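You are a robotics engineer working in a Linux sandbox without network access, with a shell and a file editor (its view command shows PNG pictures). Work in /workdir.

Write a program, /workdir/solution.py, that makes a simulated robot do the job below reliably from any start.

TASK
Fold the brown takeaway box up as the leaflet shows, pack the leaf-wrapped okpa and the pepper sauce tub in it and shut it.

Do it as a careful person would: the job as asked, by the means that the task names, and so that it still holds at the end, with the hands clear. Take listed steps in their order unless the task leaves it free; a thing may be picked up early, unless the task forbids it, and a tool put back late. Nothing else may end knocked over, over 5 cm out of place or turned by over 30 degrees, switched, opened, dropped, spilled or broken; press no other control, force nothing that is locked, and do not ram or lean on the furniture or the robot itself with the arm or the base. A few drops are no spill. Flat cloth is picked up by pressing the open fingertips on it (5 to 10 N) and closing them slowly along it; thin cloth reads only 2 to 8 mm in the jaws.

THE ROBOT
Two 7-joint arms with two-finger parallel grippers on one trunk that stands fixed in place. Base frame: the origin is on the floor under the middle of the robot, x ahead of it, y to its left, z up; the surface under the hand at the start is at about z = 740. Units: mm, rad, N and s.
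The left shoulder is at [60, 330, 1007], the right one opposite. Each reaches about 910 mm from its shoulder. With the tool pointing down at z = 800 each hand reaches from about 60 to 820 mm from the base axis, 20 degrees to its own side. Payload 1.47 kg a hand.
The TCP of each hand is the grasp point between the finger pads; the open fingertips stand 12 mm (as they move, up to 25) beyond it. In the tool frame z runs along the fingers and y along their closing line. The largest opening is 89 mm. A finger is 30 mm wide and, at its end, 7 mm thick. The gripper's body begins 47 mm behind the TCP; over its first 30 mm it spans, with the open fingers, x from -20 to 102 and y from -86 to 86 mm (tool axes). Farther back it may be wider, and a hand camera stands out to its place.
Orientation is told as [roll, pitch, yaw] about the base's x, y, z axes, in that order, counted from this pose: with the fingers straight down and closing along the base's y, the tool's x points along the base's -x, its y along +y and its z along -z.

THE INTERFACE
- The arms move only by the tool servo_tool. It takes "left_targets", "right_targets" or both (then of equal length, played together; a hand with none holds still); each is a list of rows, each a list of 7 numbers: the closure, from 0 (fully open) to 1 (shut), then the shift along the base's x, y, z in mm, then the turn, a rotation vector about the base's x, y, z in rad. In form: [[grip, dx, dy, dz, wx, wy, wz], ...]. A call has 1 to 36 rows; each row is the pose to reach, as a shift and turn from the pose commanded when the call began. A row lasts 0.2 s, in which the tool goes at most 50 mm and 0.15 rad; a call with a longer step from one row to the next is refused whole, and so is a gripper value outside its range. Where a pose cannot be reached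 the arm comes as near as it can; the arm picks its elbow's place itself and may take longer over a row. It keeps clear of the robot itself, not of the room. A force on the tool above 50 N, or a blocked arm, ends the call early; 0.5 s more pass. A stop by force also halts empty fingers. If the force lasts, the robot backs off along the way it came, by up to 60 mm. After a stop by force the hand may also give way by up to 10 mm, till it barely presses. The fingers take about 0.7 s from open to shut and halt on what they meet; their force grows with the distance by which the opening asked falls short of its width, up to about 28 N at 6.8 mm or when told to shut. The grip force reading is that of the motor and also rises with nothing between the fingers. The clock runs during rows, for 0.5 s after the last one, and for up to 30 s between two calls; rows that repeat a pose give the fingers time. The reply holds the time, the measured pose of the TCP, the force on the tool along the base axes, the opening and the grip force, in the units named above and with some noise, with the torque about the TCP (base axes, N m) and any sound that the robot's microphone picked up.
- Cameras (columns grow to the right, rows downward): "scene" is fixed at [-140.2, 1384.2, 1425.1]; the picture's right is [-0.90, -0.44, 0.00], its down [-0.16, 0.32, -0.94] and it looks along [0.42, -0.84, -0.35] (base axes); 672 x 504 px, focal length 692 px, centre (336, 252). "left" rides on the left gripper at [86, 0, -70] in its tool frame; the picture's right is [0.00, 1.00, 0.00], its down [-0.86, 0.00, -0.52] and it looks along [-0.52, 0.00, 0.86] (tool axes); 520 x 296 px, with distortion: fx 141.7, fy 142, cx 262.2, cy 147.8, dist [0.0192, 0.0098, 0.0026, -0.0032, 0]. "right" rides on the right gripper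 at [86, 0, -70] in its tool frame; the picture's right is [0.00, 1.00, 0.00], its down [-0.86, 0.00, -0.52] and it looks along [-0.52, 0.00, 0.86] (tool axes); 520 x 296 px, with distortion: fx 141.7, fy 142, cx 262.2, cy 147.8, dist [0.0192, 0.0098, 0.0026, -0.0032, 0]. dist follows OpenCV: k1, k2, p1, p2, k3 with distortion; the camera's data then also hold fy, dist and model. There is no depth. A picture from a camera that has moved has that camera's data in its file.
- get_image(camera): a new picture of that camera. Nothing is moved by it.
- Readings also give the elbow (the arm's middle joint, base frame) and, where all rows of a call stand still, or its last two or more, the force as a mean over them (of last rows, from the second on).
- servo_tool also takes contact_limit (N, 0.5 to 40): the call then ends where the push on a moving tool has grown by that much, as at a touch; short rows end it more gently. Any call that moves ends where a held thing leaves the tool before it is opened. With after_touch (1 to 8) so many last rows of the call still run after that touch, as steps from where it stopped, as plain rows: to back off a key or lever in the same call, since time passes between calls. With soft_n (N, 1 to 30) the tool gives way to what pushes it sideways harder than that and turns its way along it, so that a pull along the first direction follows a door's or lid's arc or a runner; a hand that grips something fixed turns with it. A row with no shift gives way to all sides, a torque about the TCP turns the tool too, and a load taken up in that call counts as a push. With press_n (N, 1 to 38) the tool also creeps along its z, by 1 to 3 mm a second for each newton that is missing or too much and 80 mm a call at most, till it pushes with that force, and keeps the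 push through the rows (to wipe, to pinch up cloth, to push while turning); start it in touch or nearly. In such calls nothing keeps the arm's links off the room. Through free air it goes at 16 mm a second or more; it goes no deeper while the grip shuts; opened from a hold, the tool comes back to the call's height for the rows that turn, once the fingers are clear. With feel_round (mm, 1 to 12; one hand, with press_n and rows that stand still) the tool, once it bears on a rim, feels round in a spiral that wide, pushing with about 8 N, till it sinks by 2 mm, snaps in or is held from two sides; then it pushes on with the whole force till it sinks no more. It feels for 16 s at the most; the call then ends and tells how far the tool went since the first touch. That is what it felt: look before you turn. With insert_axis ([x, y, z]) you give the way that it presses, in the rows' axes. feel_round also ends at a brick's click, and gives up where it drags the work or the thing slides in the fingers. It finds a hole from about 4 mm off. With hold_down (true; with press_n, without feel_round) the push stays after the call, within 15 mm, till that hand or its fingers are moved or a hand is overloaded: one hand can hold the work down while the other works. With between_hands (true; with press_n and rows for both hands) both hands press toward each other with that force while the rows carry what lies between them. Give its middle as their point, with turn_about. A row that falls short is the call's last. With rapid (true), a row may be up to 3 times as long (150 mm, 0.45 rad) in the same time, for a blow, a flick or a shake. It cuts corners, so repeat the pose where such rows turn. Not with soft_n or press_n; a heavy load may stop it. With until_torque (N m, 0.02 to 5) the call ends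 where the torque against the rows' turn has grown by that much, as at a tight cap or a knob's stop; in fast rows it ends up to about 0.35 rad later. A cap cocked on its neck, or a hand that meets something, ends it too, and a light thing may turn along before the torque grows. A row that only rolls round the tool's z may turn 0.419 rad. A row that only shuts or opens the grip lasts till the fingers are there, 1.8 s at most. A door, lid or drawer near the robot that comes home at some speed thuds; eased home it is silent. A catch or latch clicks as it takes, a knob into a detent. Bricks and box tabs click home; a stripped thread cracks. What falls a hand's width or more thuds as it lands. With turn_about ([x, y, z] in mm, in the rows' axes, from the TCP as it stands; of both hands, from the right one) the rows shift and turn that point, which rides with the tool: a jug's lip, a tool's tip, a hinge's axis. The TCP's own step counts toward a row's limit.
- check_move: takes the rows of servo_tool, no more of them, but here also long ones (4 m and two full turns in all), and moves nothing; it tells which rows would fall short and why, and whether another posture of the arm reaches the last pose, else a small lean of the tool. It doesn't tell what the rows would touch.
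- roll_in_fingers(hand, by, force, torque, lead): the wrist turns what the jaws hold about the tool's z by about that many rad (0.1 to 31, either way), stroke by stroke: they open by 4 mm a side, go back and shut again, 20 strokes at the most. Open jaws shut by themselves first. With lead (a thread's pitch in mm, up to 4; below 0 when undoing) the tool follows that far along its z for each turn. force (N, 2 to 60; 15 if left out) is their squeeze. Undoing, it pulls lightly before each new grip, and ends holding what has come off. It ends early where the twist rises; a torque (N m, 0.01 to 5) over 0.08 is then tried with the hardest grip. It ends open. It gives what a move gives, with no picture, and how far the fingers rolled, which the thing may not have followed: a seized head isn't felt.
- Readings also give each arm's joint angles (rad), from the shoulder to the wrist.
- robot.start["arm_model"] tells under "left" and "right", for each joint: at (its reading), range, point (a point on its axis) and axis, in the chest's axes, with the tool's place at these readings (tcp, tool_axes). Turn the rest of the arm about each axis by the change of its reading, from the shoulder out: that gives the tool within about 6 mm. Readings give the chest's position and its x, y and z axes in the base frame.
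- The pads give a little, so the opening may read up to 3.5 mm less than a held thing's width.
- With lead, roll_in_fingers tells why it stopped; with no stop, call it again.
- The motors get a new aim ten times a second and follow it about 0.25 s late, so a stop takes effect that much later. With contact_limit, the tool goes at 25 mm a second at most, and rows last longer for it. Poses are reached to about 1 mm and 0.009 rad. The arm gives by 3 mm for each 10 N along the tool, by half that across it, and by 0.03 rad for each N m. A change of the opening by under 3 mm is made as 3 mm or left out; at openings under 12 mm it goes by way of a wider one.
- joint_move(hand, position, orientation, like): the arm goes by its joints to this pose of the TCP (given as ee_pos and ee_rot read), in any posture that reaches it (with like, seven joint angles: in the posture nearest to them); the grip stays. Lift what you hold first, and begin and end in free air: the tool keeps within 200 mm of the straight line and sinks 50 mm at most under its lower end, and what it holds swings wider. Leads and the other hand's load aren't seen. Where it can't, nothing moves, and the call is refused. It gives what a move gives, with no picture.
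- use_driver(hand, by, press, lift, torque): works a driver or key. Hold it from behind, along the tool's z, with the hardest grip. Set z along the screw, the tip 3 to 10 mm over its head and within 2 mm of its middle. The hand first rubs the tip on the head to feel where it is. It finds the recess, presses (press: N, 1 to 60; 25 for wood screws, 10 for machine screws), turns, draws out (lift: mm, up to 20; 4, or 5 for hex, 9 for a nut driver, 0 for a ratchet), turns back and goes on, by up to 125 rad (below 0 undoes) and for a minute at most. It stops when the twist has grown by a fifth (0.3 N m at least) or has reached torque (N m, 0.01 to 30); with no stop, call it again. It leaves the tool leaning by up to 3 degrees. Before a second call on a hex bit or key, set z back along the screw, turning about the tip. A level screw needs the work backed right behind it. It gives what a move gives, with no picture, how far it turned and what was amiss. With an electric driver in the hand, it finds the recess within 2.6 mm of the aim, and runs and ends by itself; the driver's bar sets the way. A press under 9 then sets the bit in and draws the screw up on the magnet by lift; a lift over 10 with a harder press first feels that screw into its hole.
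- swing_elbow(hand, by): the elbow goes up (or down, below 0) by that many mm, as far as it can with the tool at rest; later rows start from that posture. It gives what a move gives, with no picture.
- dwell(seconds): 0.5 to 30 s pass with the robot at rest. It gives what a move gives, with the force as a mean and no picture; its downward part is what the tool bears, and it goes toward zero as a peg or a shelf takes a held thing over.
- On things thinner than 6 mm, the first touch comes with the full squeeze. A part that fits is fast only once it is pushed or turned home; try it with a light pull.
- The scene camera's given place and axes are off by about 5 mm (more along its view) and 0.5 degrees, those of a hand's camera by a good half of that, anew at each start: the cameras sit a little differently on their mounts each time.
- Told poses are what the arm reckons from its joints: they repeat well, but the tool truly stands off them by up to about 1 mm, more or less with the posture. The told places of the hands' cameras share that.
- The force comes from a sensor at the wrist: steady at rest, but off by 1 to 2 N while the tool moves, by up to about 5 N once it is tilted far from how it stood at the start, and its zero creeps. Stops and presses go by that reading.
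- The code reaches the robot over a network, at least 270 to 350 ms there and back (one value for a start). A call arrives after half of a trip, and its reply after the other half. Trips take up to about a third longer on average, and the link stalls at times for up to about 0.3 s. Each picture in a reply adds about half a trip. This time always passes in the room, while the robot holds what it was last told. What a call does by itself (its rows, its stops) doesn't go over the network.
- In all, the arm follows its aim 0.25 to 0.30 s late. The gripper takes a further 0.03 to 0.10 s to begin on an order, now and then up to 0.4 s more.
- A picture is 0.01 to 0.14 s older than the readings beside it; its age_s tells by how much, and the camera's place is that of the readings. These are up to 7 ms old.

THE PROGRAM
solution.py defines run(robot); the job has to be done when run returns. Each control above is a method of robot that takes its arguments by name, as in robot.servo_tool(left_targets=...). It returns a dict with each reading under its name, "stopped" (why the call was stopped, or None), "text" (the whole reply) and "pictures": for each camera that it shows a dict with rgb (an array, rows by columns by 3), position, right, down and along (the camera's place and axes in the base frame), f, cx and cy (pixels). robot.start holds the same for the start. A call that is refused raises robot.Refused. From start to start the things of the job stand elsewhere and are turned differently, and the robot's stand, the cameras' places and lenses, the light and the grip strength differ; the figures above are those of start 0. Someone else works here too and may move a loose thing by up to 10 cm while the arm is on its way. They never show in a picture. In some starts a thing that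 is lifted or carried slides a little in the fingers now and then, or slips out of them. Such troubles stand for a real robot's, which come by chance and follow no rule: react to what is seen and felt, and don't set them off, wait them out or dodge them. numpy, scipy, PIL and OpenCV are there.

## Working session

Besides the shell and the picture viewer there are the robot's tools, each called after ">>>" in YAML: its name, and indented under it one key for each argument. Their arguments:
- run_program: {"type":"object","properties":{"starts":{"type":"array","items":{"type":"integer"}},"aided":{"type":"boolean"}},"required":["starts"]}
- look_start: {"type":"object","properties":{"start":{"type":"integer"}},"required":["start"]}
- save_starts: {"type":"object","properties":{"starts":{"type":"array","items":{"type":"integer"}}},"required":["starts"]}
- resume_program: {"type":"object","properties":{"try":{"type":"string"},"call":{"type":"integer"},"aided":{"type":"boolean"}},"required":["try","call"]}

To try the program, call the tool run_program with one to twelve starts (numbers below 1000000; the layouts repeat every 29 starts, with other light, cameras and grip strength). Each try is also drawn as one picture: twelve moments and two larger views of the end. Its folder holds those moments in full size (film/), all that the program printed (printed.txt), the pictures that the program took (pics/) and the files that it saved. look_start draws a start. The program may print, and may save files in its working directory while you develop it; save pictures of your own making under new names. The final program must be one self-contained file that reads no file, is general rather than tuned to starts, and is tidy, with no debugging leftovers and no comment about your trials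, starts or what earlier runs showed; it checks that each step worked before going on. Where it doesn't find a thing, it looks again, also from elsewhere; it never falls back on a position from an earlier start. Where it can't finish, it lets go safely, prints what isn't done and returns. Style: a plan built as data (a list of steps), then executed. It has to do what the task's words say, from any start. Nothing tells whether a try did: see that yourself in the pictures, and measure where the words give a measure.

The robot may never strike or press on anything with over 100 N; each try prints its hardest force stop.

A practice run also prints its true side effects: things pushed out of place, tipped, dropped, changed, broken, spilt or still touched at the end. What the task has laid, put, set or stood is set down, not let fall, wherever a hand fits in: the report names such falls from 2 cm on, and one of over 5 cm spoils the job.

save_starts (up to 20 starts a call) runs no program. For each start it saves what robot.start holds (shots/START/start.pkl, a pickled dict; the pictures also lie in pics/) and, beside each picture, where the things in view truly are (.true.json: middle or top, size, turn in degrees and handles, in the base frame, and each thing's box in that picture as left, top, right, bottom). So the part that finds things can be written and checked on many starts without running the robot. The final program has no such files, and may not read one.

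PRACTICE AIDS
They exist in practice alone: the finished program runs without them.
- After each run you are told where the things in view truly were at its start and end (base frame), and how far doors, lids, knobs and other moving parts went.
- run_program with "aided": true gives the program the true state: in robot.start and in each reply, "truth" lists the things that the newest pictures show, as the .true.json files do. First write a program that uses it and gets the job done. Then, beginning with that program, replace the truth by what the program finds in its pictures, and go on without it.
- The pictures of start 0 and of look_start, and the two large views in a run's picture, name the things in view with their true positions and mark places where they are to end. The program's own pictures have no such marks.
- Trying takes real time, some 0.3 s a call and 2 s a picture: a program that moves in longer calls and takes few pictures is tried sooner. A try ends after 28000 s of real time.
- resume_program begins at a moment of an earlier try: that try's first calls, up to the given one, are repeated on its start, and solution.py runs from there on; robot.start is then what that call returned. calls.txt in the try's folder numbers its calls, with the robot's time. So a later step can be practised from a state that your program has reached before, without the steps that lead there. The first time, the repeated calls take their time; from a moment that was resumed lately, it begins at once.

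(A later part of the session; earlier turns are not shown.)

>>> run_program:
  starts: [116,120,123,126,127,130,134,135,136,137,138,139]
  aided: true

```text
start 116: the program ran to its end; ended at 992 s after 407 calls; force stops 0; side effects: none; picture: runs/071_start116/film.png
truly, at the start (base frame, mm): brown takeaway box middle [492.0, 151.0, 741.0], turned -81.0 degrees; leaf-wrapped okpa middle [509.0, -132.0, 765.0], turned -100.0 degrees; brown takeaway box inside top [494.0, 151.0, 743.0], turned -81.0 degrees; pepper sauce tub middle [424.0, -113.0, 764.0], turned -103.0 degrees; serving board middle [468.0, -123.0, 744.0], turned -103.0 degrees; brown takeaway box front wall middle [392.0, 135.0, 741.0], turned to -0.0 degrees (shut 90.0, open 0.0); brown takeaway box wall top middle [364.0, 130.0, 741.0], turned to -0.0 degrees (shut 90.0, open 0.0); brown takeaway box left front ear middle [373.0, 249.0, 741.0], turned to -0.0 degrees (shut 90.0, open 0.0); brown takeaway box left side middle [474.0, 266.0, 741.0], turned to 0.0 degrees (shut 90.0, open 0.0); brown takeaway box right front ear middle [410.0, 19.0, 741.0], turned to -0.0 degrees (shut 90.0, open 0.0); brown takeaway box inner wall middle [336.0, 126.0, 741.0], turned to -0.0 degrees (shut 90.0, open 0.0); brown takeaway box right side middle [511.0, 36.0, 741.0], turned to 0.0 degrees (shut 90.0, open 0.0); box leaflet middle [732.0, -273.0, 873.0], turned -94.0 degrees; brown takeaway box back wall middle [593.0, 167.0, 741.0], turned to -0.0 degrees (shut 90.0, open 0.0); brown takeaway box left back ear middle [574.0, 282.0, 741.0], turned to 0.0 degrees (shut 90.0, open 0.0); brown takeaway box right back ear middle [611.0, 52.0, 741.0], turned to 0.0 degrees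 (shut 90.0, open 0.0)
truly, at the end (base frame, mm): brown takeaway box middle [440.0, 104.0, 741.0], turned -6.0 degrees; brown takeaway box inside top [440.0, 105.0, 743.0], turned -6.0 degrees; serving board middle [468.0, -123.0, 744.0], turned -103.0 degrees; brown takeaway box wall top middle [432.0, 30.0, 792.0], turned to 83.1 degrees (shut 90.0, open 0.0); brown takeaway box front wall middle [432.0, 27.0, 767.0], turned to 89.5 degrees (shut 90.0, open 0.0); brown takeaway box inner wall middle [432.0, 34.0, 768.0], turned to 96.0 degrees (shut 90.0, open 0.0); brown takeaway box lid flap middle [433.0, 39.0, 768.0], turned to 86.3 degrees (shut 90.0, open 0.0); box leaflet middle [732.0, -273.0, 873.0], turned -94.0 degrees; brown takeaway box lid middle [441.0, 111.0, 790.0], turned to 93.5 degrees (shut 90.0, open 0.0); brown takeaway box right side middle [531.0, 94.0, 767.0], turned to 89.5 degrees (shut 90.0, open 0.0); brown takeaway box back wall middle [448.0, 181.0, 767.0], turned to 87.6 degrees (shut 90.0, open 0.0); brown takeaway box left lid wing middle [356.0, 117.0, 771.0], turned to 95.9 degrees (shut 90.0, open 0.0); brown takeaway box left side middle [349.0, 114.0, 767.0], turned to 89.5 degrees (shut 90.0, open 0.0)
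truly, parts that move: brown takeaway box front wall turns from 90 (shut) to 0 (open) degrees: -0 at the start, -0.2 to 90.6 on the way, 89.5 at the end; brown takeaway box wall top turns from 90 (shut) to 0 (open) degrees: -0 at the start, -0 to 88.7 on the way, 83.1 at the end; brown takeaway box left front ear turns from 90 (shut) to 0 (open) degrees: -0 at the start, -27.9 to 150.1 on the way, 89.6 at the end; brown takeaway box left side turns from 90 (shut) to 0 (open) degrees: 0 at the start, 0 to 146.4 on the way, 89.5 at the end; brown takeaway box right front ear turns from 90 (shut) to 0 (open) degrees: -0 at the start, -19.9 to 150.4 on the way, 89.6 at the end; brown takeaway box inner wall turns from 90 (shut) to 0 (open) degrees: -0 at the start, -0 to 127.6 on the way, 96 at the end; brown takeaway box right side turns from 90 (shut) to 0 (open) degrees: 0 at the start, 0 to 143.3 on the way, 89.5 at the end; brown takeaway box back wall turns from 90 (shut) to 0 (open) degrees: -0 at the start, -0.6 to 90.5 on the way, 87.6 at the end
t=991 {'BW': 88, 'FW': 90, 'IW': 96, 'LBE': 89, 'LFE': 90, 'LLW': 96, 'LS': 90, 'L': 94, 'LF': 86, 'RBE': 89, 'RFE': 90, 'RLW': 95, 'RS': 90, 'WT': 83}

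start 120: the program ran to its end; ended at 1023 s after 415 calls; force stops 0; side effects: none; picture: runs/071_start120/film.png
truly, at the start (base frame, mm): brown takeaway box middle [435.0, 120.0, 741.0], turned -30.0 degrees; leaf-wrapped okpa middle [437.0, -304.0, 765.0], turned -127.0 degrees; brown takeaway box inside top [436.0, 121.0, 743.0], turned -30.0 degrees; pepper sauce tub middle [370.0, -248.0, 764.0], turned -130.0 degrees; brown takeaway box front wall middle [384.0, 32.0, 741.0], turned to -0.0 degrees (shut 90.0, open 0.0); serving board middle [405.0, -277.0, 744.0], turned -130.0 degrees; brown takeaway box wall top middle [369.0, 7.0, 741.0], turned to -0.0 degrees (shut 90.0, open 0.0); brown takeaway box left front ear middle [283.0, 90.0, 741.0], turned to -0.0 degrees (shut 90.0, open 0.0); brown takeaway box left side middle [334.0, 178.0, 741.0], turned to 0.0 degrees (shut 90.0, open 0.0); brown takeaway box inner wall middle [355.0, -17.0, 741.0], turned to -0.0 degrees (shut 90.0, open 0.0); brown takeaway box right front ear middle [484.0, -27.0, 741.0], turned to -0.0 degrees (shut 90.0, open 0.0); brown takeaway box right side middle [536.0, 61.0, 741.0], turned to 0.0 degrees (shut 90.0, open 0.0); brown takeaway box back wall middle [486.0, 208.0, 741.0], turned to -0.0 degrees (shut 90.0, open 0.0); brown takeaway box left back ear middle [385.0, 266.0, 741.0], turned to 0.0 degrees (shut 90.0, open 0.0); brown takeaway box right back ear middle [586.0, 149.0, 741.0], turned to 0.0 degrees (shut 90.0, open 0.0); box leaflet middle [748.0, -246.0, 873.0], turned -107.0 degrees
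truly, at the end (base frame, mm): serving board middle [405.0, -277.0, 744.0], turned -130.0 degrees; brown takeaway box wall top middle [431.0, 33.0, 792.0], turned to 86.3 degrees (shut 90.0, open 0.0); brown takeaway box front wall middle [430.0, 30.0, 767.0], turned to 89.4 degrees (shut 90.0, open 0.0); brown takeaway box lid flap middle [431.0, 41.0, 773.0], turned to 87.8 degrees (shut 90.0, open 0.0); brown takeaway box inner wall middle [431.0, 37.0, 767.0], turned to 92.8 degrees (shut 90.0, open 0.0); yellow t-shirt middle [600.0, 694.0, 775.0], its own corners (two of the hem, then the upper outer ends) [[595.0, 614.0, 742.0], [577.0, 689.0, 741.0], [698.0, 711.0, 741.0], [527.0, 634.0, 743.0]], the middle of its top edge [652.0, 786.0, 742.0], 17% lying open; box leaflet middle [748.0, -246.0, 873.0], turned -107.0 degrees; brown takeaway box lid middle [438.0, 113.0, 792.0], turned to 91.8 degrees (shut 90.0, open 0.0); brown takeaway box back wall middle [445.0, 184.0, 767.0], turned to 87.4 degrees (shut 90.0, open 0.0); brown takeaway box right side middle [529.0, 97.0, 767.0], turned to 89.4 degrees (shut 90.0, open 0.0); brown takeaway box left lid wing middle [354.0, 118.0, 774.0], turned to 96.9 degrees (shut 90.0, open 0.0); brown takeaway box left side middle [346.0, 115.0, 767.0], turned to 89.4 degrees (shut 90.0, open 0.0)
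truly, parts that move: brown takeaway box front wall turns from 90 (shut) to 0 (open) degrees: -0 at the start, -0.2 to 90.5 on the way, 89.4 at the end; brown takeaway box wall top turns from 90 (shut) to 0 (open) degrees: -0 at the start, -0 to 87.8 on the way, 86.3 at the end; brown takeaway box left front ear turns from 90 (shut) to 0 (open) degrees: -0 at the start, -27.9 to 148.5 on the way, 89.6 at the end; brown takeaway box left side turns from 90 (shut) to 0 (open) degrees: 0 at the start, 0 to 146.5 on the way, 89.4 at the end; brown takeaway box inner wall turns from 90 (shut) to 0 (open) degrees: -0 at the start, -0 to 126.7 on the way, 92.8 at the end; brown takeaway box right front ear turns from 90 (shut) to 0 (open) degrees: -0 at the start, -14 to 151.4 on the way, 89.6 at the end; brown takeaway box right side turns from 90 (shut) to 0 (open) degrees: 0 at the start, 0 to 141.3 on the way, 89.4 at the end; brown takeaway box back wall turns from 90 (shut) to 0 (open) degrees: -0 at the start, -0.5 to 90.5 on the way, 87.4 at the end
t=1023 {'BW': 87, 'FW': 89, 'IW': 93, 'LBE': 89, 'LFE': 90, 'LLW': 97, 'LS': 89, 'L': 92, 'LF': 88, 'RBE': 89, 'RFE': 90, 'RLW': 95, 'RS': 89, 'WT': 86}

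start 123: the program ran to its end; ended at 1185 s after 469 calls; force stops 0; side effects: none; picture: runs/071_start123/film.png
truly, at the start (base frame, mm): brown takeaway box middle [480.0, 283.0, 741.0], turned -10.0 degrees; leaf-wrapped okpa middle [323.0, -125.0, 765.0], turned 91.0 degrees; brown takeaway box inside top [481.0, 284.0, 743.0], turned -10.0 degrees; pepper sauce tub middle [410.0, -128.0, 764.0], turned 88.0 degrees; box leaflet middle [664.0, -104.0, 873.0], turned -111.0 degrees; serving board middle [365.0, -127.0, 744.0], turned 88.0 degrees; brown takeaway box left side middle [366.0, 304.0, 741.0], turned to 0.0 degrees (shut 90.0, open 0.0); brown takeaway box back wall middle [499.0, 383.0, 741.0], turned to -0.0 degrees (shut 90.0, open 0.0); brown takeaway box left back ear middle [384.0, 403.0, 741.0], turned to 0.0 degrees (shut 90.0, open 0.0); brown takeaway box front wall middle [462.0, 183.0, 741.0], turned to -0.0 degrees (shut 90.0, open 0.0); brown takeaway box left front ear middle [347.0, 203.0, 741.0], turned to -0.0 degrees (shut 90.0, open 0.0); brown takeaway box inner wall middle [452.0, 127.0, 741.0], turned to -0.0 degrees (shut 90.0, open 0.0); brown takeaway box wall top middle [457.0, 155.0, 741.0], turned to -0.0 degrees (shut 90.0, open 0.0); brown takeaway box right side middle [595.0, 261.0, 741.0], turned to 0.0 degrees (shut 90.0, open 0.0); brown takeaway box right back ear middle [613.0, 361.0, 741.0], turned to 0.0 degrees (shut 90.0, open 0.0); brown takeaway box lid middle [516.0, 478.0, 741.0], turned to 0.0 degrees (shut 90.0, open 0.0)
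truly, at the end (base frame, mm): box leaflet middle [664.0, -104.0, 873.0], turned -111.0 degrees; serving board middle [365.0, -127.0, 744.0], turned 88.0 degrees; brown takeaway box wall top middle [429.0, 26.0, 792.0], turned to 86.5 degrees (shut 90.0, open 0.0); brown takeaway box front wall middle [428.0, 23.0, 767.0], turned to 89.4 degrees (shut 90.0, open 0.0); brown takeaway box inner wall middle [429.0, 30.0, 767.0], turned to 92.7 degrees (shut 90.0, open 0.0); brown takeaway box lid middle [437.0, 106.0, 790.0], turned to 93.7 degrees (shut 90.0, open 0.0); brown takeaway box right side middle [527.0, 90.0, 767.0], turned to 89.6 degrees (shut 90.0, open 0.0); brown takeaway box back wall middle [444.0, 177.0, 767.0], turned to 87.6 degrees (shut 90.0, open 0.0); brown takeaway box left lid wing middle [352.0, 112.0, 771.0], turned to 95.7 degrees (shut 90.0, open 0.0); brown takeaway box left side middle [345.0, 108.0, 767.0], turned to 89.6 degrees (shut 90.0, open 0.0)
truly, parts that move: brown takeaway box left side turns from 90 (shut) to 0 (open) degrees: 0 at the start, 0 to 143.7 on the way, 89.6 at the end; brown takeaway box back wall turns from 90 (shut) to 0 (open) degrees: -0 at the start, -0.4 to 90.5 on the way, 87.6 at the end; brown takeaway box left back ear turns from 90 (shut) to 0 (open) degrees: 0 at the start, -21 to 149.7 on the way, 89.4 at the end; brown takeaway box front wall turns from 90 (shut) to 0 (open) degrees: -0 at the start, -0.2 to 90.5 on the way, 89.4 at the end; brown takeaway box left front ear turns from 90 (shut) to 0 (open) degrees: -0 at the start, -21 to 149.3 on the way, 89.6 at the end; brown takeaway box inner wall turns from 90 (shut) to 0 (open) degrees: -0 at the start, -0 to 126.1 on the way, 92.7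 at the end; brown takeaway box wall top turns from 90 (shut) to 0 (open) degrees: -0 at the start, -0 to 88.5 on the way, 86.5 at the end; brown takeaway box right side turns from 90 (shut) to 0 (open) degrees: 0 at the start, 0 to 141.3 on the way, 89.6 at the end
While trying to raise the front wall and lock it: the tabs do not click home
t=1185 {'BW': 88, 'FW': 89, 'IW': 93, 'LBE': 89, 'LFE': 90, 'LLW': 96, 'LS': 90, 'L': 94, 'LF': 86, 'RBE': 89, 'RFE': 90, 'RLW': 96, 'RS': 90, 'WT': 86}

start 126: the program ran to its end; ended at 1056 s after 412 calls; force stops 0; side effects: none; picture: runs/071_start126/film.png
truly, at the start (base frame, mm): brown takeaway box middle [539.0, 119.0, 741.0], turned -91.0 degrees; leaf-wrapped okpa middle [510.0, -270.0, 765.0], turned 175.0 degrees; brown takeaway box inside top [541.0, 119.0, 743.0], turned -91.0 degrees; pepper sauce tub middle [522.0, -184.0, 764.0], turned 172.0 degrees; brown takeaway box front wall middle [437.0, 121.0, 741.0], turned to -0.0 degrees (shut 90.0, open 0.0); brown takeaway box wall top middle [409.0, 122.0, 741.0], turned to -0.0 degrees (shut 90.0, open 0.0); brown takeaway box inner wall middle [381.0, 122.0, 741.0], turned to -0.0 degrees (shut 90.0, open 0.0); brown takeaway box left front ear middle [439.0, 238.0, 741.0], turned to -0.0 degrees (shut 90.0, open 0.0); brown takeaway box left side middle [542.0, 236.0, 741.0], turned to 0.0 degrees (shut 90.0, open 0.0); serving board middle [516.0, -229.0, 744.0], turned 172.0 degrees; brown takeaway box right front ear middle [434.0, 5.0, 741.0], turned to -0.0 degrees (shut 90.0, open 0.0); brown takeaway box right side middle [536.0, 2.0, 741.0], turned to 0.0 degrees (shut 90.0, open 0.0); brown takeaway box back wall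 middle [641.0, 117.0, 741.0], turned to -0.0 degrees (shut 90.0, open 0.0); brown takeaway box left back ear middle [643.0, 233.0, 741.0], turned to 0.0 degrees (shut 90.0, open 0.0); box leaflet middle [745.0, -232.0, 873.0], turned -92.0 degrees; brown takeaway box right back ear middle [638.0, 0.0, 741.0], turned to 0.0 degrees (shut 90.0, open 0.0)
truly, at the end (base frame, mm): brown takeaway box middle [437.0, 98.0, 741.0], turned -6.0 degrees; serving board middle [516.0, -229.0, 744.0], turned 172.0 degrees; brown takeaway box wall top middle [430.0, 25.0, 792.0], turned to 83.9 degrees (shut 90.0, open 0.0); brown takeaway box front wall middle [429.0, 22.0, 767.0], turned to 89.5 degrees (shut 90.0, open 0.0); brown takeaway box inner wall middle [430.0, 29.0, 768.0], turned to 95.3 degrees (shut 90.0, open 0.0); box leaflet middle [745.0, -232.0, 873.0], turned -92.0 degrees; brown takeaway box lid middle [438.0, 106.0, 792.0], turned to 92.0 degrees (shut 90.0, open 0.0); brown takeaway box right side middle [529.0, 89.0, 767.0], turned to 89.4 degrees (shut 90.0, open 0.0); brown takeaway box back wall middle [445.0, 176.0, 767.0], turned to 87.5 degrees (shut 90.0, open 0.0); brown takeaway box left lid wing middle [353.0, 111.0, 773.0], turned to 94.9 degrees (shut 90.0, open 0.0); brown takeaway box left side middle [346.0, 108.0, 767.0], turned to 89.4 degrees (shut 90.0, open 0.0); brown takeaway box left back ear middle [381.0, 178.0, 767.0], turned to 89.4 degrees (shut 90.0, open 0.0)
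truly, parts that move: brown takeaway box front wall turns from 90 (shut) to 0 (open) degrees: -0 at the start, -0.2 to 90.5 on the way, 89.5 at the end; brown takeaway box wall top turns from 90 (shut) to 0 (open) degrees: -0 at the start, -0 to 87.6 on the way, 83.9 at the end; brown takeaway box inner wall turns from 90 (shut) to 0 (open) degrees: -0 at the start, -0 to 129.3 on the way, 95.3 at the end; brown takeaway box left front ear turns from 90 (shut) to 0 (open) degrees: -0 at the start, -23.1 to 145.9 on the way, 89.6 at the end; brown takeaway box left side turns from 90 (shut) to 0 (open) degrees: 0 at the start, 0 to 144.5 on the way, 89.4 at the end; brown takeaway box right front ear turns from 90 (shut) to 0 (open) degrees: -0 at the start, -22.5 to 152.7 on the way, 89.6 at the end; brown takeaway box right side turns from 90 (shut) to 0 (open) degrees: 0 at the start, 0 to 144.2 on the way, 89.4 at the end; brown takeaway box back wall turns from 90 (shut) to 0 (open) degrees: -0 at the start, -0.8 to 90.5 on the way, 87.5 at the end
t=1056 {'BW': 88, 'FW': 90, 'IW': 95, 'LBE': 89, 'LFE': 90, 'LLW': 95, 'LS': 89, 'L': 92, 'LF': 88, 'RBE': 89, 'RFE': 90, 'RLW': 96, 'RS': 89, 'WT': 84}

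start 127: the program ran to its end; ended at 1252 s after 514 calls; force stops 0; side effects: none; picture: runs/071_start127/film.png
truly, at the start (base frame, mm): brown takeaway box middle [401.0, 245.0, 741.0], turned -94.0 degrees; leaf-wrapped okpa middle [271.0, -49.0, 765.0], turned 116.0 degrees; brown takeaway box inside top [402.0, 245.0, 743.0], turned -94.0 degrees; pepper sauce tub middle [352.0, -15.0, 764.0], turned 113.0 degrees; brown takeaway box left side middle [408.0, 361.0, 741.0], turned to 0.0 degrees (shut 90.0, open 0.0); brown takeaway box left back ear middle [509.0, 355.0, 741.0], turned to 0.0 degrees (shut 90.0, open 0.0); brown takeaway box left front ear middle [306.0, 368.0, 741.0], turned to -0.0 degrees (shut 90.0, open 0.0); box leaflet middle [590.0, -181.0, 873.0], turned -91.0 degrees; brown takeaway box back wall middle [502.0, 238.0, 741.0], turned to -0.0 degrees (shut 90.0, open 0.0); brown takeaway box front wall middle [299.0, 251.0, 741.0], turned to -0.0 degrees (shut 90.0, open 0.0); brown takeaway box wall top middle [271.0, 253.0, 741.0], turned to -0.0 degrees (shut 90.0, open 0.0); brown takeaway box left lid wing middle [609.0, 338.0, 741.0], turned to 0.0 degrees (shut 90.0, open 0.0); serving board middle [310.0, -32.0, 744.0], turned 113.0 degrees; brown takeaway box right back ear middle [494.0, 122.0, 741.0], turned to 0.0 degrees (shut 90.0, open 0.0); brown takeaway box inner wall middle [243.0, 255.0, 741.0], turned to -0.0 degrees (shut 90.0, open 0.0); brown takeaway box right side middle [393.0, 129.0, 741.0], turned to 0.0 degrees (shut 90.0, open 0.0)
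truly, at the end (base frame, mm): box leaflet middle [590.0, -181.0, 873.0], turned -91.0 degrees; brown takeaway box back wall middle [460.0, 245.0, 767.0], turned to 87.6 degrees (shut 90.0, open 0.0); serving board middle [310.0, -32.0, 744.0], turned 113.0 degrees; brown takeaway box wall top middle [420.0, 99.0, 792.0], turned to 85.9 degrees (shut 90.0, open 0.0); brown takeaway box lid middle [441.0, 177.0, 790.0], turned to 93.5 degrees (shut 90.0, open 0.0); brown takeaway box inner wall middle [421.0, 103.0, 767.0], turned to 93.2 degrees (shut 90.0, open 0.0); brown takeaway box left lid wing middle [358.0, 196.0, 771.0], turned to 94.7 degrees (shut 90.0, open 0.0); brown takeaway box left side middle [351.0, 194.0, 767.0], turned to 89.5 degrees (shut 90.0, open 0.0); brown takeaway box right side middle [528.0, 146.0, 767.0], turned to 89.5 degrees (shut 90.0, open 0.0)
truly, parts that move: brown takeaway box left side turns from 90 (shut) to 0 (open) degrees: 0 at the start, 0 to 142.9 on the way, 89.5 at the end; brown takeaway box left back ear turns from 90 (shut) to 0 (open) degrees: 0 at the start, -18.8 to 152.4 on the way, 89.4 at the end; brown takeaway box left front ear turns from 90 (shut) to 0 (open) degrees: -0 at the start, -18.8 to 152.5 on the way, 89.6 at the end; brown takeaway box back wall turns from 90 (shut) to 0 (open) degrees: -0 at the start, -0.4 to 90.5 on the way, 87.6 at the end; brown takeaway box front wall turns from 90 (shut) to 0 (open) degrees: -0 at the start, -0.2 to 90.5 on the way, 89.4 at the end; brown takeaway box wall top turns from 90 (shut) to 0 (open) degrees: -0 at the start, -0 to 88.5 on the way, 85.9 at the end; brown takeaway box left lid wing turns from 90 (shut) to 0 (open) degrees: 0 at the start,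 0 to 159.1 on the way, 94.7 at the end; brown takeaway box right back ear turns from 90 (shut) to 0 (open) degrees: 0 at the start, -23.1 to 150.8 on the way, 89.4 at the end
While trying to pack the sauce tub: the sauce tub has moved
While trying to pack the sauce tub: the box has moved
While trying to pack the sauce tub: the box has moved
t=1252 {'BW': 88, 'FW': 89, 'IW': 93, 'LBE': 89, 'LFE': 90, 'LLW': 95, 'LS': 90, 'L': 94, 'LF': 86, 'RBE': 89, 'RFE': 90, 'RLW': 96, 'RS': 90, 'WT': 86}

start 130: the program ran to its end; ended at 1074 s after 439 calls; force stops 0; side effects: none; picture: runs/071_start130/film.png
truly, at the start (base frame, mm): brown takeaway box middle [521.0, 270.0, 741.0], turned -96.0 degrees; leaf-wrapped okpa middle [467.0, -46.0, 765.0], turned -3.0 degrees; brown takeaway box inside top [523.0, 270.0, 743.0], turned -96.0 degrees; pepper sauce tub middle [458.0, -133.0, 764.0], turned -6.0 degrees; serving board middle [463.0, -88.0, 744.0], turned -6.0 degrees; brown takeaway box right side middle [510.0, 154.0, 741.0], turned to 0.0 degrees (shut 90.0, open 0.0); brown takeaway box left front ear middle [431.0, 396.0, 741.0], turned to -0.0 degrees (shut 90.0, open 0.0); brown takeaway box right front ear middle [408.0, 164.0, 741.0], turned to -0.0 degrees (shut 90.0, open 0.0); brown takeaway box left side middle [533.0, 386.0, 741.0], turned to 0.0 degrees (shut 90.0, open 0.0); brown takeaway box right back ear middle [610.0, 144.0, 741.0], turned to 0.0 degrees (shut 90.0, open 0.0); brown takeaway box front wall middle [420.0, 280.0, 741.0], turned to -0.0 degrees (shut 90.0, open 0.0); brown takeaway box wall top middle [392.0, 283.0, 741.0], turned to -0.0 degrees (shut 90.0, open 0.0); brown takeaway box inner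 wall middle [364.0, 286.0, 741.0], turned to -0.0 degrees (shut 90.0, open 0.0); brown takeaway box left back ear middle [634.0, 376.0, 741.0], turned to 0.0 degrees (shut 90.0, open 0.0); brown takeaway box back wall middle [623.0, 260.0, 741.0], turned to -0.0 degrees (shut 90.0, open 0.0); brown takeaway box right lid wing middle [711.0, 144.0, 741.0], turned to 0.0 degrees (shut 90.0, open 0.0)
truly, at the end (base frame, mm): serving board middle [463.0, -88.0, 744.0], turned -6.0 degrees; brown takeaway box wall top middle [432.0, 54.0, 792.0], turned to 86.6 degrees (shut 90.0, open 0.0); brown takeaway box front wall middle [432.0, 51.0, 767.0], turned to 89.4 degrees (shut 90.0, open 0.0); brown takeaway box inner wall middle [433.0, 58.0, 767.0], turned to 92.6 degrees (shut 90.0, open 0.0); brown takeaway box back wall middle [446.0, 205.0, 767.0], turned to 87.6 degrees (shut 90.0, open 0.0); brown takeaway box lid middle [440.0, 135.0, 790.0], turned to 93.8 degrees (shut 90.0, open 0.0); brown takeaway box right side middle [530.0, 119.0, 767.0], turned to 89.5 degrees (shut 90.0, open 0.0); brown takeaway box left lid wing middle [354.0, 140.0, 771.0], turned to 94.3 degrees (shut 90.0, open 0.0); brown takeaway box left side middle [348.0, 136.0, 767.0], turned to 89.5 degrees (shut 90.0, open 0.0); box leaflet middle [832.0, -107.0, 873.0], turned -80.0 degrees
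truly, parts that move: brown takeaway box right side turns from 90 (shut) to 0 (open) degrees: 0 at the start, 0 to 144.3 on the way, 89.5 at the end; brown takeaway box left front ear turns from 90 (shut) to 0 (open) degrees: -0 at the start, -14.1 to 149.4 on the way, 89.6 at the end; brown takeaway box right front ear turns from 90 (shut) to 0 (open) degrees: -0 at the start, -22.7 to 150 on the way, 89.6 at the end; brown takeaway box left side turns from 90 (shut) to 0 (open) degrees: 0 at the start, 0 to 141.4 on the way, 89.5 at the end; brown takeaway box right back ear turns from 90 (shut) to 0 (open) degrees: 0 at the start, -22.6 to 152.9 on the way, 89.4 at the end; brown takeaway box front wall turns from 90 (shut) to 0 (open) degrees: -0 at the start, -0.2 to 90.5 on the way, 89.4 at the end; brown takeaway box wall top turns from 90 (shut) to 0 (open) degrees: -0 at the start, -0 to 88.1 on the way, 86.6 at the end; brown takeaway box inner wall turns from 90 (shut) to 0 (open) degrees: -0 at the start, -0 to 126.4 on the way, 92.6 at the end
t=1073 {'BW': 88, 'FW': 89, 'IW': 93, 'LBE': 89, 'LFE': 90, 'LLW': 94, 'LS': 90, 'L': 94, 'LF': 86, 'RBE': 89, 'RFE': 90, 'RLW': 96, 'RS': 90, 'WT': 87}

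start 134: the program ran to its end; ended at 1021 s after 447 calls; force stops 0; side effects: none; picture: runs/071_start134/film.png
truly, at the start (base frame, mm): brown takeaway box middle [515.0, 93.0, 741.0], turned -70.0 degrees; leaf-wrapped okpa middle [486.0, -198.0, 765.0], turned 28.0 degrees; brown takeaway box inside top [516.0, 93.0, 743.0], turned -70.0 degrees; pepper sauce tub middle [522.0, -277.0, 764.0], turned 25.0 degrees; serving board middle [503.0, -236.0, 744.0], turned 25.0 degrees; brown takeaway box front wall middle [419.0, 58.0, 741.0], turned to -0.0 degrees (shut 90.0, open 0.0); brown takeaway box left front ear middle [379.0, 167.0, 741.0], turned to -0.0 degrees (shut 90.0, open 0.0); brown takeaway box left side middle [475.0, 202.0, 741.0], turned to 0.0 degrees (shut 90.0, open 0.0); brown takeaway box wall top middle [393.0, 48.0, 741.0], turned to -0.0 degrees (shut 90.0, open 0.0); brown takeaway box inner wall middle [366.0, 39.0, 741.0], turned to -0.0 degrees (shut 90.0, open 0.0); brown takeaway box back wall middle [610.0, 128.0, 741.0], turned to -0.0 degrees (shut 90.0, open 0.0); brown takeaway box left back ear middle [570.0, 237.0, 741.0], turned to 0.0 degrees (shut 90.0, open 0.0); brown takeaway box right front ear middle [458.0, -52.0, 741.0], turned to -0.0 degrees (shut 90.0, open 0.0); brown takeaway box right side middle [555.0, -17.0, 741.0], turned to 0.0 degrees (shut 90.0, open 0.0); brown takeaway box right back ear middle [650.0, 18.0, 741.0], turned to 0.0 degrees (shut 90.0, open 0.0); brown takeaway box lid middle [701.0, 161.0, 741.0], turned to 0.0 degrees (shut 90.0, open 0.0)
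truly, at the end (base frame, mm): brown takeaway box middle [437.0, 98.0, 741.0], turned -6.0 degrees; leaf-wrapped okpa middle [486.0, -198.0, 765.0], turned 28.0 degrees; brown takeaway box inside top [437.0, 100.0, 743.0], turned -6.0 degrees; pepper sauce tub middle [522.0, -277.0, 764.0], turned 25.0 degrees; brown takeaway box lid flap middle [460.0, 320.0, 878.0], turned to 73.1 degrees (shut 90.0, open 0.0); brown takeaway box lid middle [455.0, 271.0, 815.0], turned to -0.4 degrees (shut 90.0, open 0.0); brown takeaway box right lid wing middle [539.0, 253.0, 832.0], turned to 95.5 degrees (shut 90.0, open 0.0); brown takeaway box left lid wing middle [369.0, 271.0, 832.0], turned to 95.9 degrees (shut 90.0, open 0.0); serving board middle [503.0, -236.0, 744.0], turned 25.0 degrees; brown takeaway box wall top middle [430.0, 25.0, 792.0], turned to 85.5 degrees (shut 90.0, open 0.0); brown takeaway box front wall middle [429.0, 22.0, 767.0], turned to 89.4 degrees (shut 90.0, open 0.0); brown takeaway box inner wall middle [430.0, 29.0, 767.0], turned to 93.7 degrees (shut 90.0, open 0.0); brown takeaway box right side middle [529.0, 89.0, 767.0], turned to 89.0 degrees (shut 90.0, open 0.0); brown takeaway box back wall middle [447.0, 194.0, 757.0], turned to 37.7 degrees (shut 90.0, open 0.0); brown takeaway box right back ear middle [509.0, 167.0, 767.0], turned to 85.4 degrees (shut 90.0, open 0.0); brown takeaway box left back ear middle [381.0, 179.0, 767.0], turned to 87.8 degrees (shut 90.0, open 0.0)
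truly, parts that move: brown takeaway box front wall turns from 90 (shut) to 0 (open) degrees: -0 at the start, -0.1 to 90.5 on the way, 89.4 at the end; brown takeaway box left front ear turns from 90 (shut) to 0 (open) degrees: -0 at the start, -26.7 to 150.2 on the way, 89.6 at the end; brown takeaway box left side turns from 90 (shut) to 0 (open) degrees: 0 at the start, 0 to 145.8 on the way, 88.9 at the end; brown takeaway box wall top turns from 90 (shut) to 0 (open) degrees: -0 at the start, -0 to 88.3 on the way, 85.5 at the end; brown takeaway box inner wall turns from 90 (shut) to 0 (open) degrees: -0 at the start, -0 to 126.6 on the way, 93.7 at the end; brown takeaway box back wall turns from 90 (shut) to 0 (open) degrees: -0 at the start, -0.1 to 89.4 on the way, 37.7 at the end; brown takeaway box left back ear turns from 90 (shut) to 0 (open) degrees: 0 at the start, -26.7 to 152.1 on the way, 87.8 at the end; brown takeaway box right front ear turns from 90 (shut) to 0 (open) degrees: -0 at the start, -20.5 to 147.1 on the way, 89.6 at the end
While trying to pack the okpa: the okpa has moved
While trying to pack the okpa: the okpa has moved
While trying to pack the okpa: the okpa has moved
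While trying to pack the okpa: the okpa has moved
While trying to pack the okpa: the okpa has moved
While trying to pack the okpa: the okpa has moved
Not done: pack the okpa; pack the sauce tub; shut the lid
t=1020 {'BW': 38, 'FW': 89, 'IW': 94, 'LBE': 88, 'LFE': 90, 'LLW': 96, 'LS': 89, 'LF': 73, 'RBE': 85, 'RFE': 90, 'RLW': 96, 'RS': 89, 'WT': 86}

start 135: the program ran to its end; ended at 1046 s after 424 calls; force stops 0; side effects: none; picture: runs/071_start135/film.png
truly, at the start (base frame, mm): brown takeaway box middle [362.0, 29.0, 741.0], turned -95.0 degrees; leaf-wrapped okpa middle [396.0, -279.0, 765.0], turned -123.0 degrees; brown takeaway box inside top [364.0, 29.0, 743.0], turned -95.0 degrees; pepper sauce tub middle [325.0, -228.0, 764.0], turned -126.0 degrees; box leaflet middle [691.0, -359.0, 873.0], turned -92.0 degrees; brown takeaway box left side middle [372.0, 145.0, 741.0], turned to 0.0 degrees (shut 90.0, open 0.0); brown takeaway box back wall middle [464.0, 20.0, 741.0], turned to -0.0 degrees (shut 90.0, open 0.0); brown takeaway box left back ear middle [473.0, 136.0, 741.0], turned to 0.0 degrees (shut 90.0, open 0.0); brown takeaway box front wall middle [261.0, 38.0, 741.0], turned to -0.0 degrees (shut 90.0, open 0.0); brown takeaway box left front ear middle [270.0, 154.0, 741.0], turned to -0.0 degrees (shut 90.0, open 0.0); brown takeaway box wall top middle [233.0, 40.0, 741.0], turned to -0.0 degrees (shut 90.0, open 0.0); brown takeaway box right side middle [352.0, -87.0, 741.0], turned to 0.0 degrees (shut 90.0, open 0.0); brown takeaway box inner wall middle [205.0, 43.0, 741.0], turned to -0.0 degrees (shut 90.0, open 0.0); brown takeaway box right back ear middle [453.0, -96.0, 741.0], turned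 to 0.0 degrees (shut 90.0, open 0.0); brown takeaway box lid middle [560.0, 12.0, 741.0], turned to 0.0 degrees (shut 90.0, open 0.0); brown takeaway box left lid wing middle [572.0, 117.0, 741.0], turned to 0.0 degrees (shut 90.0, open 0.0)
truly, at the end (base frame, mm): brown takeaway box wall top middle [430.0, 26.0, 792.0], turned to 82.2 degrees (shut 90.0, open 0.0); serving board middle [362.0, -254.0, 744.0], turned -126.0 degrees; brown takeaway box front wall middle [430.0, 23.0, 767.0], turned to 89.5 degrees (shut 90.0, open 0.0); brown takeaway box lid flap middle [431.0, 34.0, 771.0], turned to 87.2 degrees (shut 90.0, open 0.0); brown takeaway box inner wall middle [430.0, 30.0, 768.0], turned to 96.9 degrees (shut 90.0, open 0.0); box leaflet middle [691.0, -359.0, 873.0], turned -92.0 degrees; brown takeaway box lid middle [438.0, 106.0, 792.0], turned to 92.4 degrees (shut 90.0, open 0.0); brown takeaway box right side middle [529.0, 90.0, 767.0], turned to 89.4 degrees (shut 90.0, open 0.0); brown takeaway box back wall middle [445.0, 176.0, 767.0], turned to 87.5 degrees (shut 90.0, open 0.0); brown takeaway box left lid wing middle [353.0, 112.0, 773.0], turned to 94.9 degrees (shut 90.0, open 0.0); brown takeaway box left side middle [346.0, 109.0, 767.0], turned to 89.4 degrees (shut 90.0, open 0.0)
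truly, parts that move: brown takeaway box left side turns from 90 (shut) to 0 (open) degrees: 0 at the start, 0 to 144.5 on the way, 89.4 at the end; brown takeaway box back wall turns from 90 (shut) to 0 (open) degrees: -0 at the start, -0.1 to 90.5 on the way, 87.5 at the end; brown takeaway box left back ear turns from 90 (shut) to 0 (open) degrees: 0 at the start, -23.2 to 149.5 on the way, 89.4 at the end; brown takeaway box front wall turns from 90 (shut) to 0 (open) degrees: -0 at the start, -0.2 to 90.6 on the way, 89.5 at the end; brown takeaway box left front ear turns from 90 (shut) to 0 (open) degrees: -0 at the start, -23.3 to 147.8 on the way, 89.6 at the end; brown takeaway box wall top turns from 90 (shut) to 0 (open) degrees: -0 at the start, -0 to 89.3 on the way, 82.2 at the end; brown takeaway box right side turns from 90 (shut) to 0 (open) degrees: 0 at the start, 0 to 144.5 on the way, 89.4 at the end; brown takeaway box inner wall turns from 90 (shut) to 0 (open) degrees: -0 at the start, -0 to 128.4 on the way, 96.9 at the end
t=1045 {'BW': 88, 'FW': 90, 'IW': 97, 'LBE': 89, 'LFE': 90, 'LLW': 95, 'LS': 89, 'L': 92, 'LF': 87, 'RBE': 89, 'RFE': 90, 'RLW': 96, 'RS': 89, 'WT': 82}

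start 136: the program ran to its end; ended at 1058 s after 438 calls; force stops 0; side effects: none; picture: runs/071_start136/film.png
truly, at the start (base frame, mm): brown takeaway box middle [411.0, 222.0, 741.0], turned -59.0 degrees; leaf-wrapped okpa middle [367.0, -87.0, 765.0], turned -25.0 degrees; brown takeaway box inside top [412.0, 223.0, 743.0], turned -59.0 degrees; pepper sauce tub middle [326.0, -164.0, 764.0], turned -28.0 degrees; serving board middle [347.0, -124.0, 744.0], turned -28.0 degrees; box leaflet middle [703.0, -167.0, 873.0], turned -86.0 degrees; brown takeaway box right front ear middle [383.0, 69.0, 741.0], turned to -0.0 degrees (shut 90.0, open 0.0); brown takeaway box left side middle [351.0, 322.0, 741.0], turned to 0.0 degrees (shut 90.0, open 0.0); brown takeaway box front wall middle [324.0, 169.0, 741.0], turned to -0.0 degrees (shut 90.0, open 0.0); brown takeaway box back wall middle [498.0, 274.0, 741.0], turned to -0.0 degrees (shut 90.0, open 0.0); brown takeaway box wall top middle [299.0, 155.0, 741.0], turned to -0.0 degrees (shut 90.0, open 0.0); brown takeaway box right side middle [471.0, 122.0, 741.0], turned to 0.0 degrees (shut 90.0, open 0.0); brown takeaway box left front ear middle [263.0, 269.0, 741.0], turned to -0.0 degrees (shut 90.0, open 0.0); brown takeaway box left back ear middle [437.0, 374.0, 741.0], turned to 0.0 degrees (shut 90.0, open 0.0); brown takeaway box inner wall middle [275.0, 140.0, 741.0], turned to -0.0 degrees (shut 90.0, open 0.0); brown takeaway box right back ear middle [558.0, 174.0, 741.0], turned to 0.0 degrees (shut 90.0, open 0.0)
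truly, at the end (base frame, mm): brown takeaway box middle [440.0, 106.0, 741.0], turned -6.0 degrees; serving board middle [347.0, -124.0, 744.0], turned -28.0 degrees; brown takeaway box wall top middle [432.0, 33.0, 792.0], turned to 82.8 degrees (shut 90.0, open 0.0); box leaflet middle [703.0, -167.0, 873.0], turned -86.0 degrees; brown takeaway box front wall middle [432.0, 30.0, 767.0], turned to 89.5 degrees (shut 90.0, open 0.0); brown takeaway box lid middle [441.0, 114.0, 794.0], turned to 91.0 degrees (shut 90.0, open 0.0); brown takeaway box back wall middle [448.0, 184.0, 767.0], turned to 87.4 degrees (shut 90.0, open 0.0); brown takeaway box right side middle [531.0, 97.0, 767.0], turned to 89.3 degrees (shut 90.0, open 0.0); brown takeaway box left back ear middle [384.0, 186.0, 767.0], turned to 89.4 degrees (shut 90.0, open 0.0); brown takeaway box left lid wing middle [356.0, 119.0, 775.0], turned to 95.7 degrees (shut 90.0, open 0.0); brown takeaway box left side middle [348.0, 116.0, 767.0], turned to 89.3 degrees (shut 90.0, open 0.0)
truly, parts that move: brown takeaway box right front ear turns from 90 (shut) to 0 (open) degrees: -0 at the start, -18.3 to 150.3 on the way, 89.6 at the end; brown takeaway box left side turns from 90 (shut) to 0 (open) degrees: 0 at the start, 0 to 145.8 on the way, 89.3 at the end; brown takeaway box front wall turns from 90 (shut) to 0 (open) degrees: -0 at the start, -0.2 to 90.5 on the way, 89.5 at the end; brown takeaway box back wall turns from 90 (shut) to 0 (open) degrees: -0 at the start, -0.5 to 90.5 on the way, 87.4 at the end; brown takeaway box wall top turns from 90 (shut) to 0 (open) degrees: -0 at the start, -0 to 87.4 on the way, 82.8 at the end; brown takeaway box right side turns from 90 (shut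) to 0 (open) degrees: 0 at the start, 0 to 142.7 on the way, 89.3 at the end; brown takeaway box left front ear turns from 90 (shut) to 0 (open) degrees: -0 at the start, -27 to 151.1 on the way, 89.6 at the end; brown takeaway box left back ear turns from 90 (shut) to 0 (open) degrees: 0 at the start, -26.9 to 148.6 on the way, 89.4 at the end
t=1058 {'BW': 87, 'FW': 90, 'IW': 96, 'LBE': 89, 'LFE': 90, 'LLW': 96, 'LS': 89, 'L': 91, 'LF': 88, 'RBE': 89, 'RFE': 90, 'RLW': 96, 'RS': 89, 'WT': 83}

start 137: the program ran to its end; ended at 1007 s after 419 calls; force stops 0; side effects: none; picture: runs/071_start137/film.png
truly, at the start (base frame, mm): brown takeaway box middle [535.0, 137.0, 741.0], turned -77.0 degrees; leaf-wrapped okpa middle [437.0, -225.0, 765.0], turned -131.0 degrees; brown takeaway box inside top [536.0, 137.0, 743.0], turned -77.0 degrees; pepper sauce tub middle [375.0, -165.0, 764.0], turned -134.0 degrees; box leaflet middle [679.0, -345.0, 873.0], turned -93.0 degrees; serving board middle [407.0, -196.0, 744.0], turned -134.0 degrees; brown takeaway box front wall middle [436.0, 113.0, 741.0], turned to -0.0 degrees (shut 90.0, open 0.0); brown takeaway box wall top middle [408.0, 107.0, 741.0], turned to -0.0 degrees (shut 90.0, open 0.0); brown takeaway box inner wall middle [381.0, 100.0, 741.0], turned to -0.0 degrees (shut 90.0, open 0.0); brown takeaway box left front ear middle [408.0, 227.0, 741.0], turned to -0.0 degrees (shut 90.0, open 0.0); brown takeaway box left side middle [508.0, 251.0, 741.0], turned to 0.0 degrees (shut 90.0, open 0.0); brown takeaway box right front ear middle [462.0, 0.0, 741.0], turned to -0.0 degrees (shut 90.0, open 0.0); brown takeaway box right side middle [562.0, 24.0, 741.0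], turned to 0.0 degrees (shut 90.0, open 0.0); brown takeaway box back wall middle [634.0, 161.0, 741.0], turned to -0.0 degrees (shut 90.0, open 0.0); brown takeaway box left back ear middle [606.0, 274.0, 741.0], turned to 0.0 degrees (shut 90.0, open 0.0); brown takeaway box right back ear middle [660.0, 47.0, 741.0], turned to 0.0 degrees (shut 90.0, open 0.0)
truly, at the end (base frame, mm): serving board middle [407.0, -196.0, 744.0], turned -134.0 degrees; brown takeaway box wall top middle [432.0, 30.0, 792.0], turned to 86.3 degrees (shut 90.0, open 0.0); brown takeaway box front wall middle [432.0, 27.0, 767.0], turned to 89.4 degrees (shut 90.0, open 0.0); brown takeaway box inner wall middle [432.0, 34.0, 767.0], turned to 92.9 degrees (shut 90.0, open 0.0); box leaflet middle [679.0, -345.0, 873.0], turned -93.0 degrees; brown takeaway box lid middle [440.0, 111.0, 792.0], turned to 91.8 degrees (shut 90.0, open 0.0); yellow t-shirt middle [650.0, 694.0, 775.0], its own corners (two of the hem, then the upper outer ends) [[645.0, 614.0, 742.0], [627.0, 689.0, 741.0], [748.0, 711.0, 741.0], [577.0, 634.0, 743.0]], the middle of its top edge [702.0, 786.0, 742.0], 17% lying open; brown takeaway box right side middle [530.0, 95.0, 767.0], turned to 89.4 degrees (shut 90.0, open 0.0); brown takeaway box back wall middle [446.0, 181.0, 767.0], turned to 87.4 degrees (shut 90.0, open 0.0); brown takeaway box left back ear middle [382.0, 183.0, 767.0], turned to 89.4 degrees (shut 90.0, open 0.0); brown takeaway box left lid wing middle [354.0, 115.0, 773.0], turned to 95.6 degrees (shut 90.0, open 0.0); brown takeaway box left side middle [347.0, 112.0, 767.0], turned to 89.4 degrees (shut 90.0, open 0.0)
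truly, parts that move: brown takeaway box front wall turns from 90 (shut) to 0 (open) degrees: -0 at the start, -0.2 to 90.5 on the way, 89.4 at the end; brown takeaway box wall top turns from 90 (shut) to 0 (open) degrees: -0 at the start, -0 to 87.8 on the way, 86.3 at the end; brown takeaway box inner wall turns from 90 (shut) to 0 (open) degrees: -0 at the start, -0 to 128.5 on the way, 92.9 at the end; brown takeaway box left front ear turns from 90 (shut) to 0 (open) degrees: -0 at the start, -23.6 to 151.4 on the way, 89.6 at the end; brown takeaway box left side turns from 90 (shut) to 0 (open) degrees: 0 at the start, 0 to 144.6 on the way, 89.4 at the end; brown takeaway box right front ear turns from 90 (shut) to 0 (open) degrees: -0 at the start, -24.3 to 147.8 on the way, 89.6 at the end; brown takeaway box right side turns from 90 (shut) to 0 (open) degrees: 0 at the start, 0 to 144.9 on the way, 89.4 at the end; brown takeaway box back wall turns from 90 (shut) to 0 (open) degrees: -0 at the start, -0.3 to 90.5 on the way, 87.4 at the end
t=1007 {'BW': 87, 'FW': 89, 'IW': 93, 'LBE': 89, 'LFE': 90, 'LLW': 96, 'LS': 89, 'L': 92, 'LF': 88, 'RBE': 89, 'RFE': 90, 'RLW': 94, 'RS': 89, 'WT': 86}

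start 138: the program ran to its end; ended at 1067 s after 426 calls; force stops 0; side effects: none; picture: runs/071_start138/film.png
truly, at the start (base frame, mm): brown takeaway box middle [507.0, 116.0, 741.0], turned -108.0 degrees; leaf-wrapped okpa middle [459.0, -165.0, 765.0], turned 51.0 degrees; brown takeaway box inside top [509.0, 116.0, 743.0], turned -108.0 degrees; pepper sauce tub middle [524.0, -223.0, 764.0], turned 48.0 degrees; brown takeaway box front wall middle [410.0, 148.0, 741.0], turned to -0.0 degrees (shut 90.0, open 0.0); brown takeaway box wall top middle [383.0, 156.0, 741.0], turned to -0.0 degrees (shut 90.0, open 0.0); brown takeaway box inner wall middle [357.0, 165.0, 741.0], turned to -0.0 degrees (shut 90.0, open 0.0); brown takeaway box left front ear middle [445.0, 259.0, 741.0], turned to -0.0 degrees (shut 90.0, open 0.0); brown takeaway box left side middle [543.0, 228.0, 741.0], turned to 0.0 degrees (shut 90.0, open 0.0); serving board middle [490.0, -193.0, 744.0], turned 48.0 degrees; brown takeaway box right front ear middle [374.0, 37.0, 741.0], turned to -0.0 degrees (shut 90.0, open 0.0); brown takeaway box right side middle [472.0, 5.0, 741.0], turned to 0.0 degrees (shut 90.0, open 0.0); brown takeaway box back wall middle [604.0, 85.0, 741.0], turned to -0.0 degrees (shut 90.0, open 0.0); brown takeaway box left back ear middle [639.0, 197.0, 741.0], turned to 0.0 degrees (shut 90.0, open 0.0); brown takeaway box right back ear middle [568.0, -25.0, 741.0], turned to 0.0 degrees (shut 90.0, open 0.0); brown takeaway box lid middle [696.0, 56.0, 741.0], turned to 0.0 degrees (shut 90.0, open 0.0)
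truly, at the end (base frame, mm): serving board middle [490.0, -193.0, 744.0], turned 48.0 degrees; brown takeaway box wall top middle [434.0, 28.0, 792.0], turned to 82.8 degrees (shut 90.0, open 0.0); brown takeaway box front wall middle [434.0, 25.0, 767.0], turned to 89.5 degrees (shut 90.0, open 0.0); brown takeaway box inner wall middle [435.0, 32.0, 768.0], turned to 96.3 degrees (shut 90.0, open 0.0); brown takeaway box lid middle [442.0, 108.0, 792.0], turned to 91.8 degrees (shut 90.0, open 0.0); brown takeaway box right side middle [533.0, 92.0, 767.0], turned to 89.4 degrees (shut 90.0, open 0.0); brown takeaway box back wall middle [449.0, 178.0, 767.0], turned to 87.4 degrees (shut 90.0, open 0.0); brown takeaway box left side middle [350.0, 110.0, 767.0], turned to 89.4 degrees (shut 90.0, open 0.0)
truly, parts that move: brown takeaway box front wall turns from 90 (shut) to 0 (open) degrees: -0 at the start, -0.1 to 90.8 on the way, 89.5 at the end; brown takeaway box wall top turns from 90 (shut) to 0 (open) degrees: -0 at the start, -0 to 87.7 on the way, 82.8 at the end; brown takeaway box inner wall turns from 90 (shut) to 0 (open) degrees: -0 at the start, -0 to 126.4 on the way, 96.3 at the end; brown takeaway box left front ear turns from 90 (shut) to 0 (open) degrees: -0 at the start, -14.2 to 152.6 on the way, 89.6 at the end; brown takeaway box left side turns from 90 (shut) to 0 (open) degrees: 0 at the start, 0 to 141.4 on the way, 89.4 at the end; brown takeaway box right front ear turns from 90 (shut) to 0 (open) degrees: -0 at the start, -18.2 to 148.7 on the way, 89.6 at the end; brown takeaway box right side turns from 90 (shut) to 0 (open) degrees: 0 at the start, 0 to 142.7 on the way, 89.4 at the end; brown takeaway box back wall turns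 from 90 (shut) to 0 (open) degrees: -0 at the start, -0.4 to 90.5 on the way, 87.4 at the end
t=1067 {'BW': 87, 'FW': 90, 'IW': 96, 'LBE': 89, 'LFE': 90, 'LLW': 95, 'LS': 89, 'L': 92, 'LF': 88, 'RBE': 89, 'RFE': 90, 'RLW': 95, 'RS': 89, 'WT': 83}

start 139: the program ran to its end; ended at 1134 s after 489 calls; force stops 0; side effects: none; picture: runs/071_start139/film.png
truly, at the start (base frame, mm): brown takeaway box middle [443.0, 226.0, 741.0], turned -105.0 degrees; leaf-wrapped okpa middle [455.0, -119.0, 765.0], turned -147.0 degrees; brown takeaway box inside top [444.0, 225.0, 743.0], turned -105.0 degrees; pepper sauce tub middle [412.0, -43.0, 764.0], turned -150.0 degrees; brown takeaway box left side middle [473.0, 338.0, 741.0], turned to 0.0 degrees (shut 90.0, open 0.0); brown takeaway box left front ear middle [375.0, 365.0, 741.0], turned to -0.0 degrees (shut 90.0, open 0.0); brown takeaway box left back ear middle [571.0, 311.0, 741.0], turned to 0.0 degrees (shut 90.0, open 0.0); brown takeaway box front wall middle [345.0, 252.0, 741.0], turned to -0.0 degrees (shut 90.0, open 0.0); serving board middle [434.0, -82.0, 744.0], turned -150.0 degrees; brown takeaway box wall top middle [317.0, 260.0, 741.0], turned to -0.0 degrees (shut 90.0, open 0.0); brown takeaway box back wall middle [541.0, 199.0, 741.0], turned to -0.0 degrees (shut 90.0, open 0.0); brown takeaway box inner wall middle [290.0, 267.0, 741.0], turned to -0.0 degrees (shut 90.0, open 0.0); brown takeaway box left lid wing middle [665.0, 275.0, 741.0], turned to 0.0 degrees (shut 90.0, open 0.0); brown takeaway box right side middle [412.0, 113.0, 741.0], turned to 0.0 degrees (shut 90.0, open 0.0); brown takeaway box right back ear middle [510.0, 87.0, 741.0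], turned to 0.0 degrees (shut 90.0, open 0.0); brown takeaway box right front ear middle [313.0, 140.0, 741.0], turned to -0.0 degrees (shut 90.0, open 0.0)
truly, at the end (base frame, mm): serving board middle [434.0, -82.0, 744.0], turned -150.0 degrees; brown takeaway box wall top middle [445.0, 74.0, 792.0], turned to 83.8 degrees (shut 90.0, open 0.0); brown takeaway box back wall middle [437.0, 225.0, 767.0], turned to 87.4 degrees (shut 90.0, open 0.0); brown takeaway box front wall middle [446.0, 70.0, 767.0], turned to 89.5 degrees (shut 90.0, open 0.0); brown takeaway box lid flap middle [445.0, 82.0, 775.0], turned to 88.4 degrees (shut 90.0, open 0.0); brown takeaway box inner wall middle [445.0, 77.0, 768.0], turned to 95.3 degrees (shut 90.0, open 0.0); box leaflet middle [758.0, -213.0, 873.0], turned -79.0 degrees; brown takeaway box lid middle [441.0, 154.0, 793.0], turned to 91.1 degrees (shut 90.0, open 0.0); brown takeaway box right side middle [533.0, 152.0, 767.0], turned to 89.3 degrees (shut 90.0, open 0.0); brown takeaway box left lid wing middle [356.0, 146.0, 774.0], turned to 94.9 degrees (shut 90.0, open 0.0); brown takeaway box left side middle [350.0, 142.0, 767.0], turned to 89.3 degrees (shut 90.0, open 0.0); yellow t-shirt middle [600.0, 794.0, 775.0], its own corners (two of the hem, then the upper outer ends) [[595.0, 714.0, 742.0], [577.0, 789.0, 741.0], [698.0, 811.0, 741.0], [527.0, 734.0, 743.0]], the middle of its top edge [652.0, 886.0, 742.0], 17% lying open
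truly, parts that move: brown takeaway box left side turns from 90 (shut) to 0 (open) degrees: 0 at the start, 0 to 142.7 on the way, 89.3 at the end; brown takeaway box left front ear turns from 90 (shut) to 0 (open) degrees: -0 at the start, -18.3 to 148.8 on the way, 89.6 at the end; brown takeaway box left back ear turns from 90 (shut) to 0 (open) degrees: 0 at the start, -18.3 to 148.7 on the way, 89.4 at the end; brown takeaway box front wall turns from 90 (shut) to 0 (open) degrees: -0 at the start, -0.2 to 90.7 on the way, 89.5 at the end; brown takeaway box wall top turns from 90 (shut) to 0 (open) degrees: -0 at the start, -0 to 88.2 on the way, 83.8 at the end; brown takeaway box back wall turns from 90 (shut) to 0 (open) degrees: -0 at the start, -0.4 to 90.5 on the way, 87.4 at the end; brown takeaway box inner wall turns from 90 (shut) to 0 (open) degrees: -0 at the start, -0 to 126.5 on the way, 95.3 at the end; brown takeaway box left lid wing turns from 90 (shut) to 0 (open) degrees: 0 at the start, 0 to 159.6 on the way, 94.9 at the end
t=1133 {'BW': 87, 'FW': 90, 'IW': 95, 'LBE': 89, 'LFE': 90, 'LLW': 95, 'LS': 89, 'L': 91, 'LF': 88, 'RBE': 89, 'RFE': 90, 'RLW': 96, 'RS': 89, 'WT': 84}
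```

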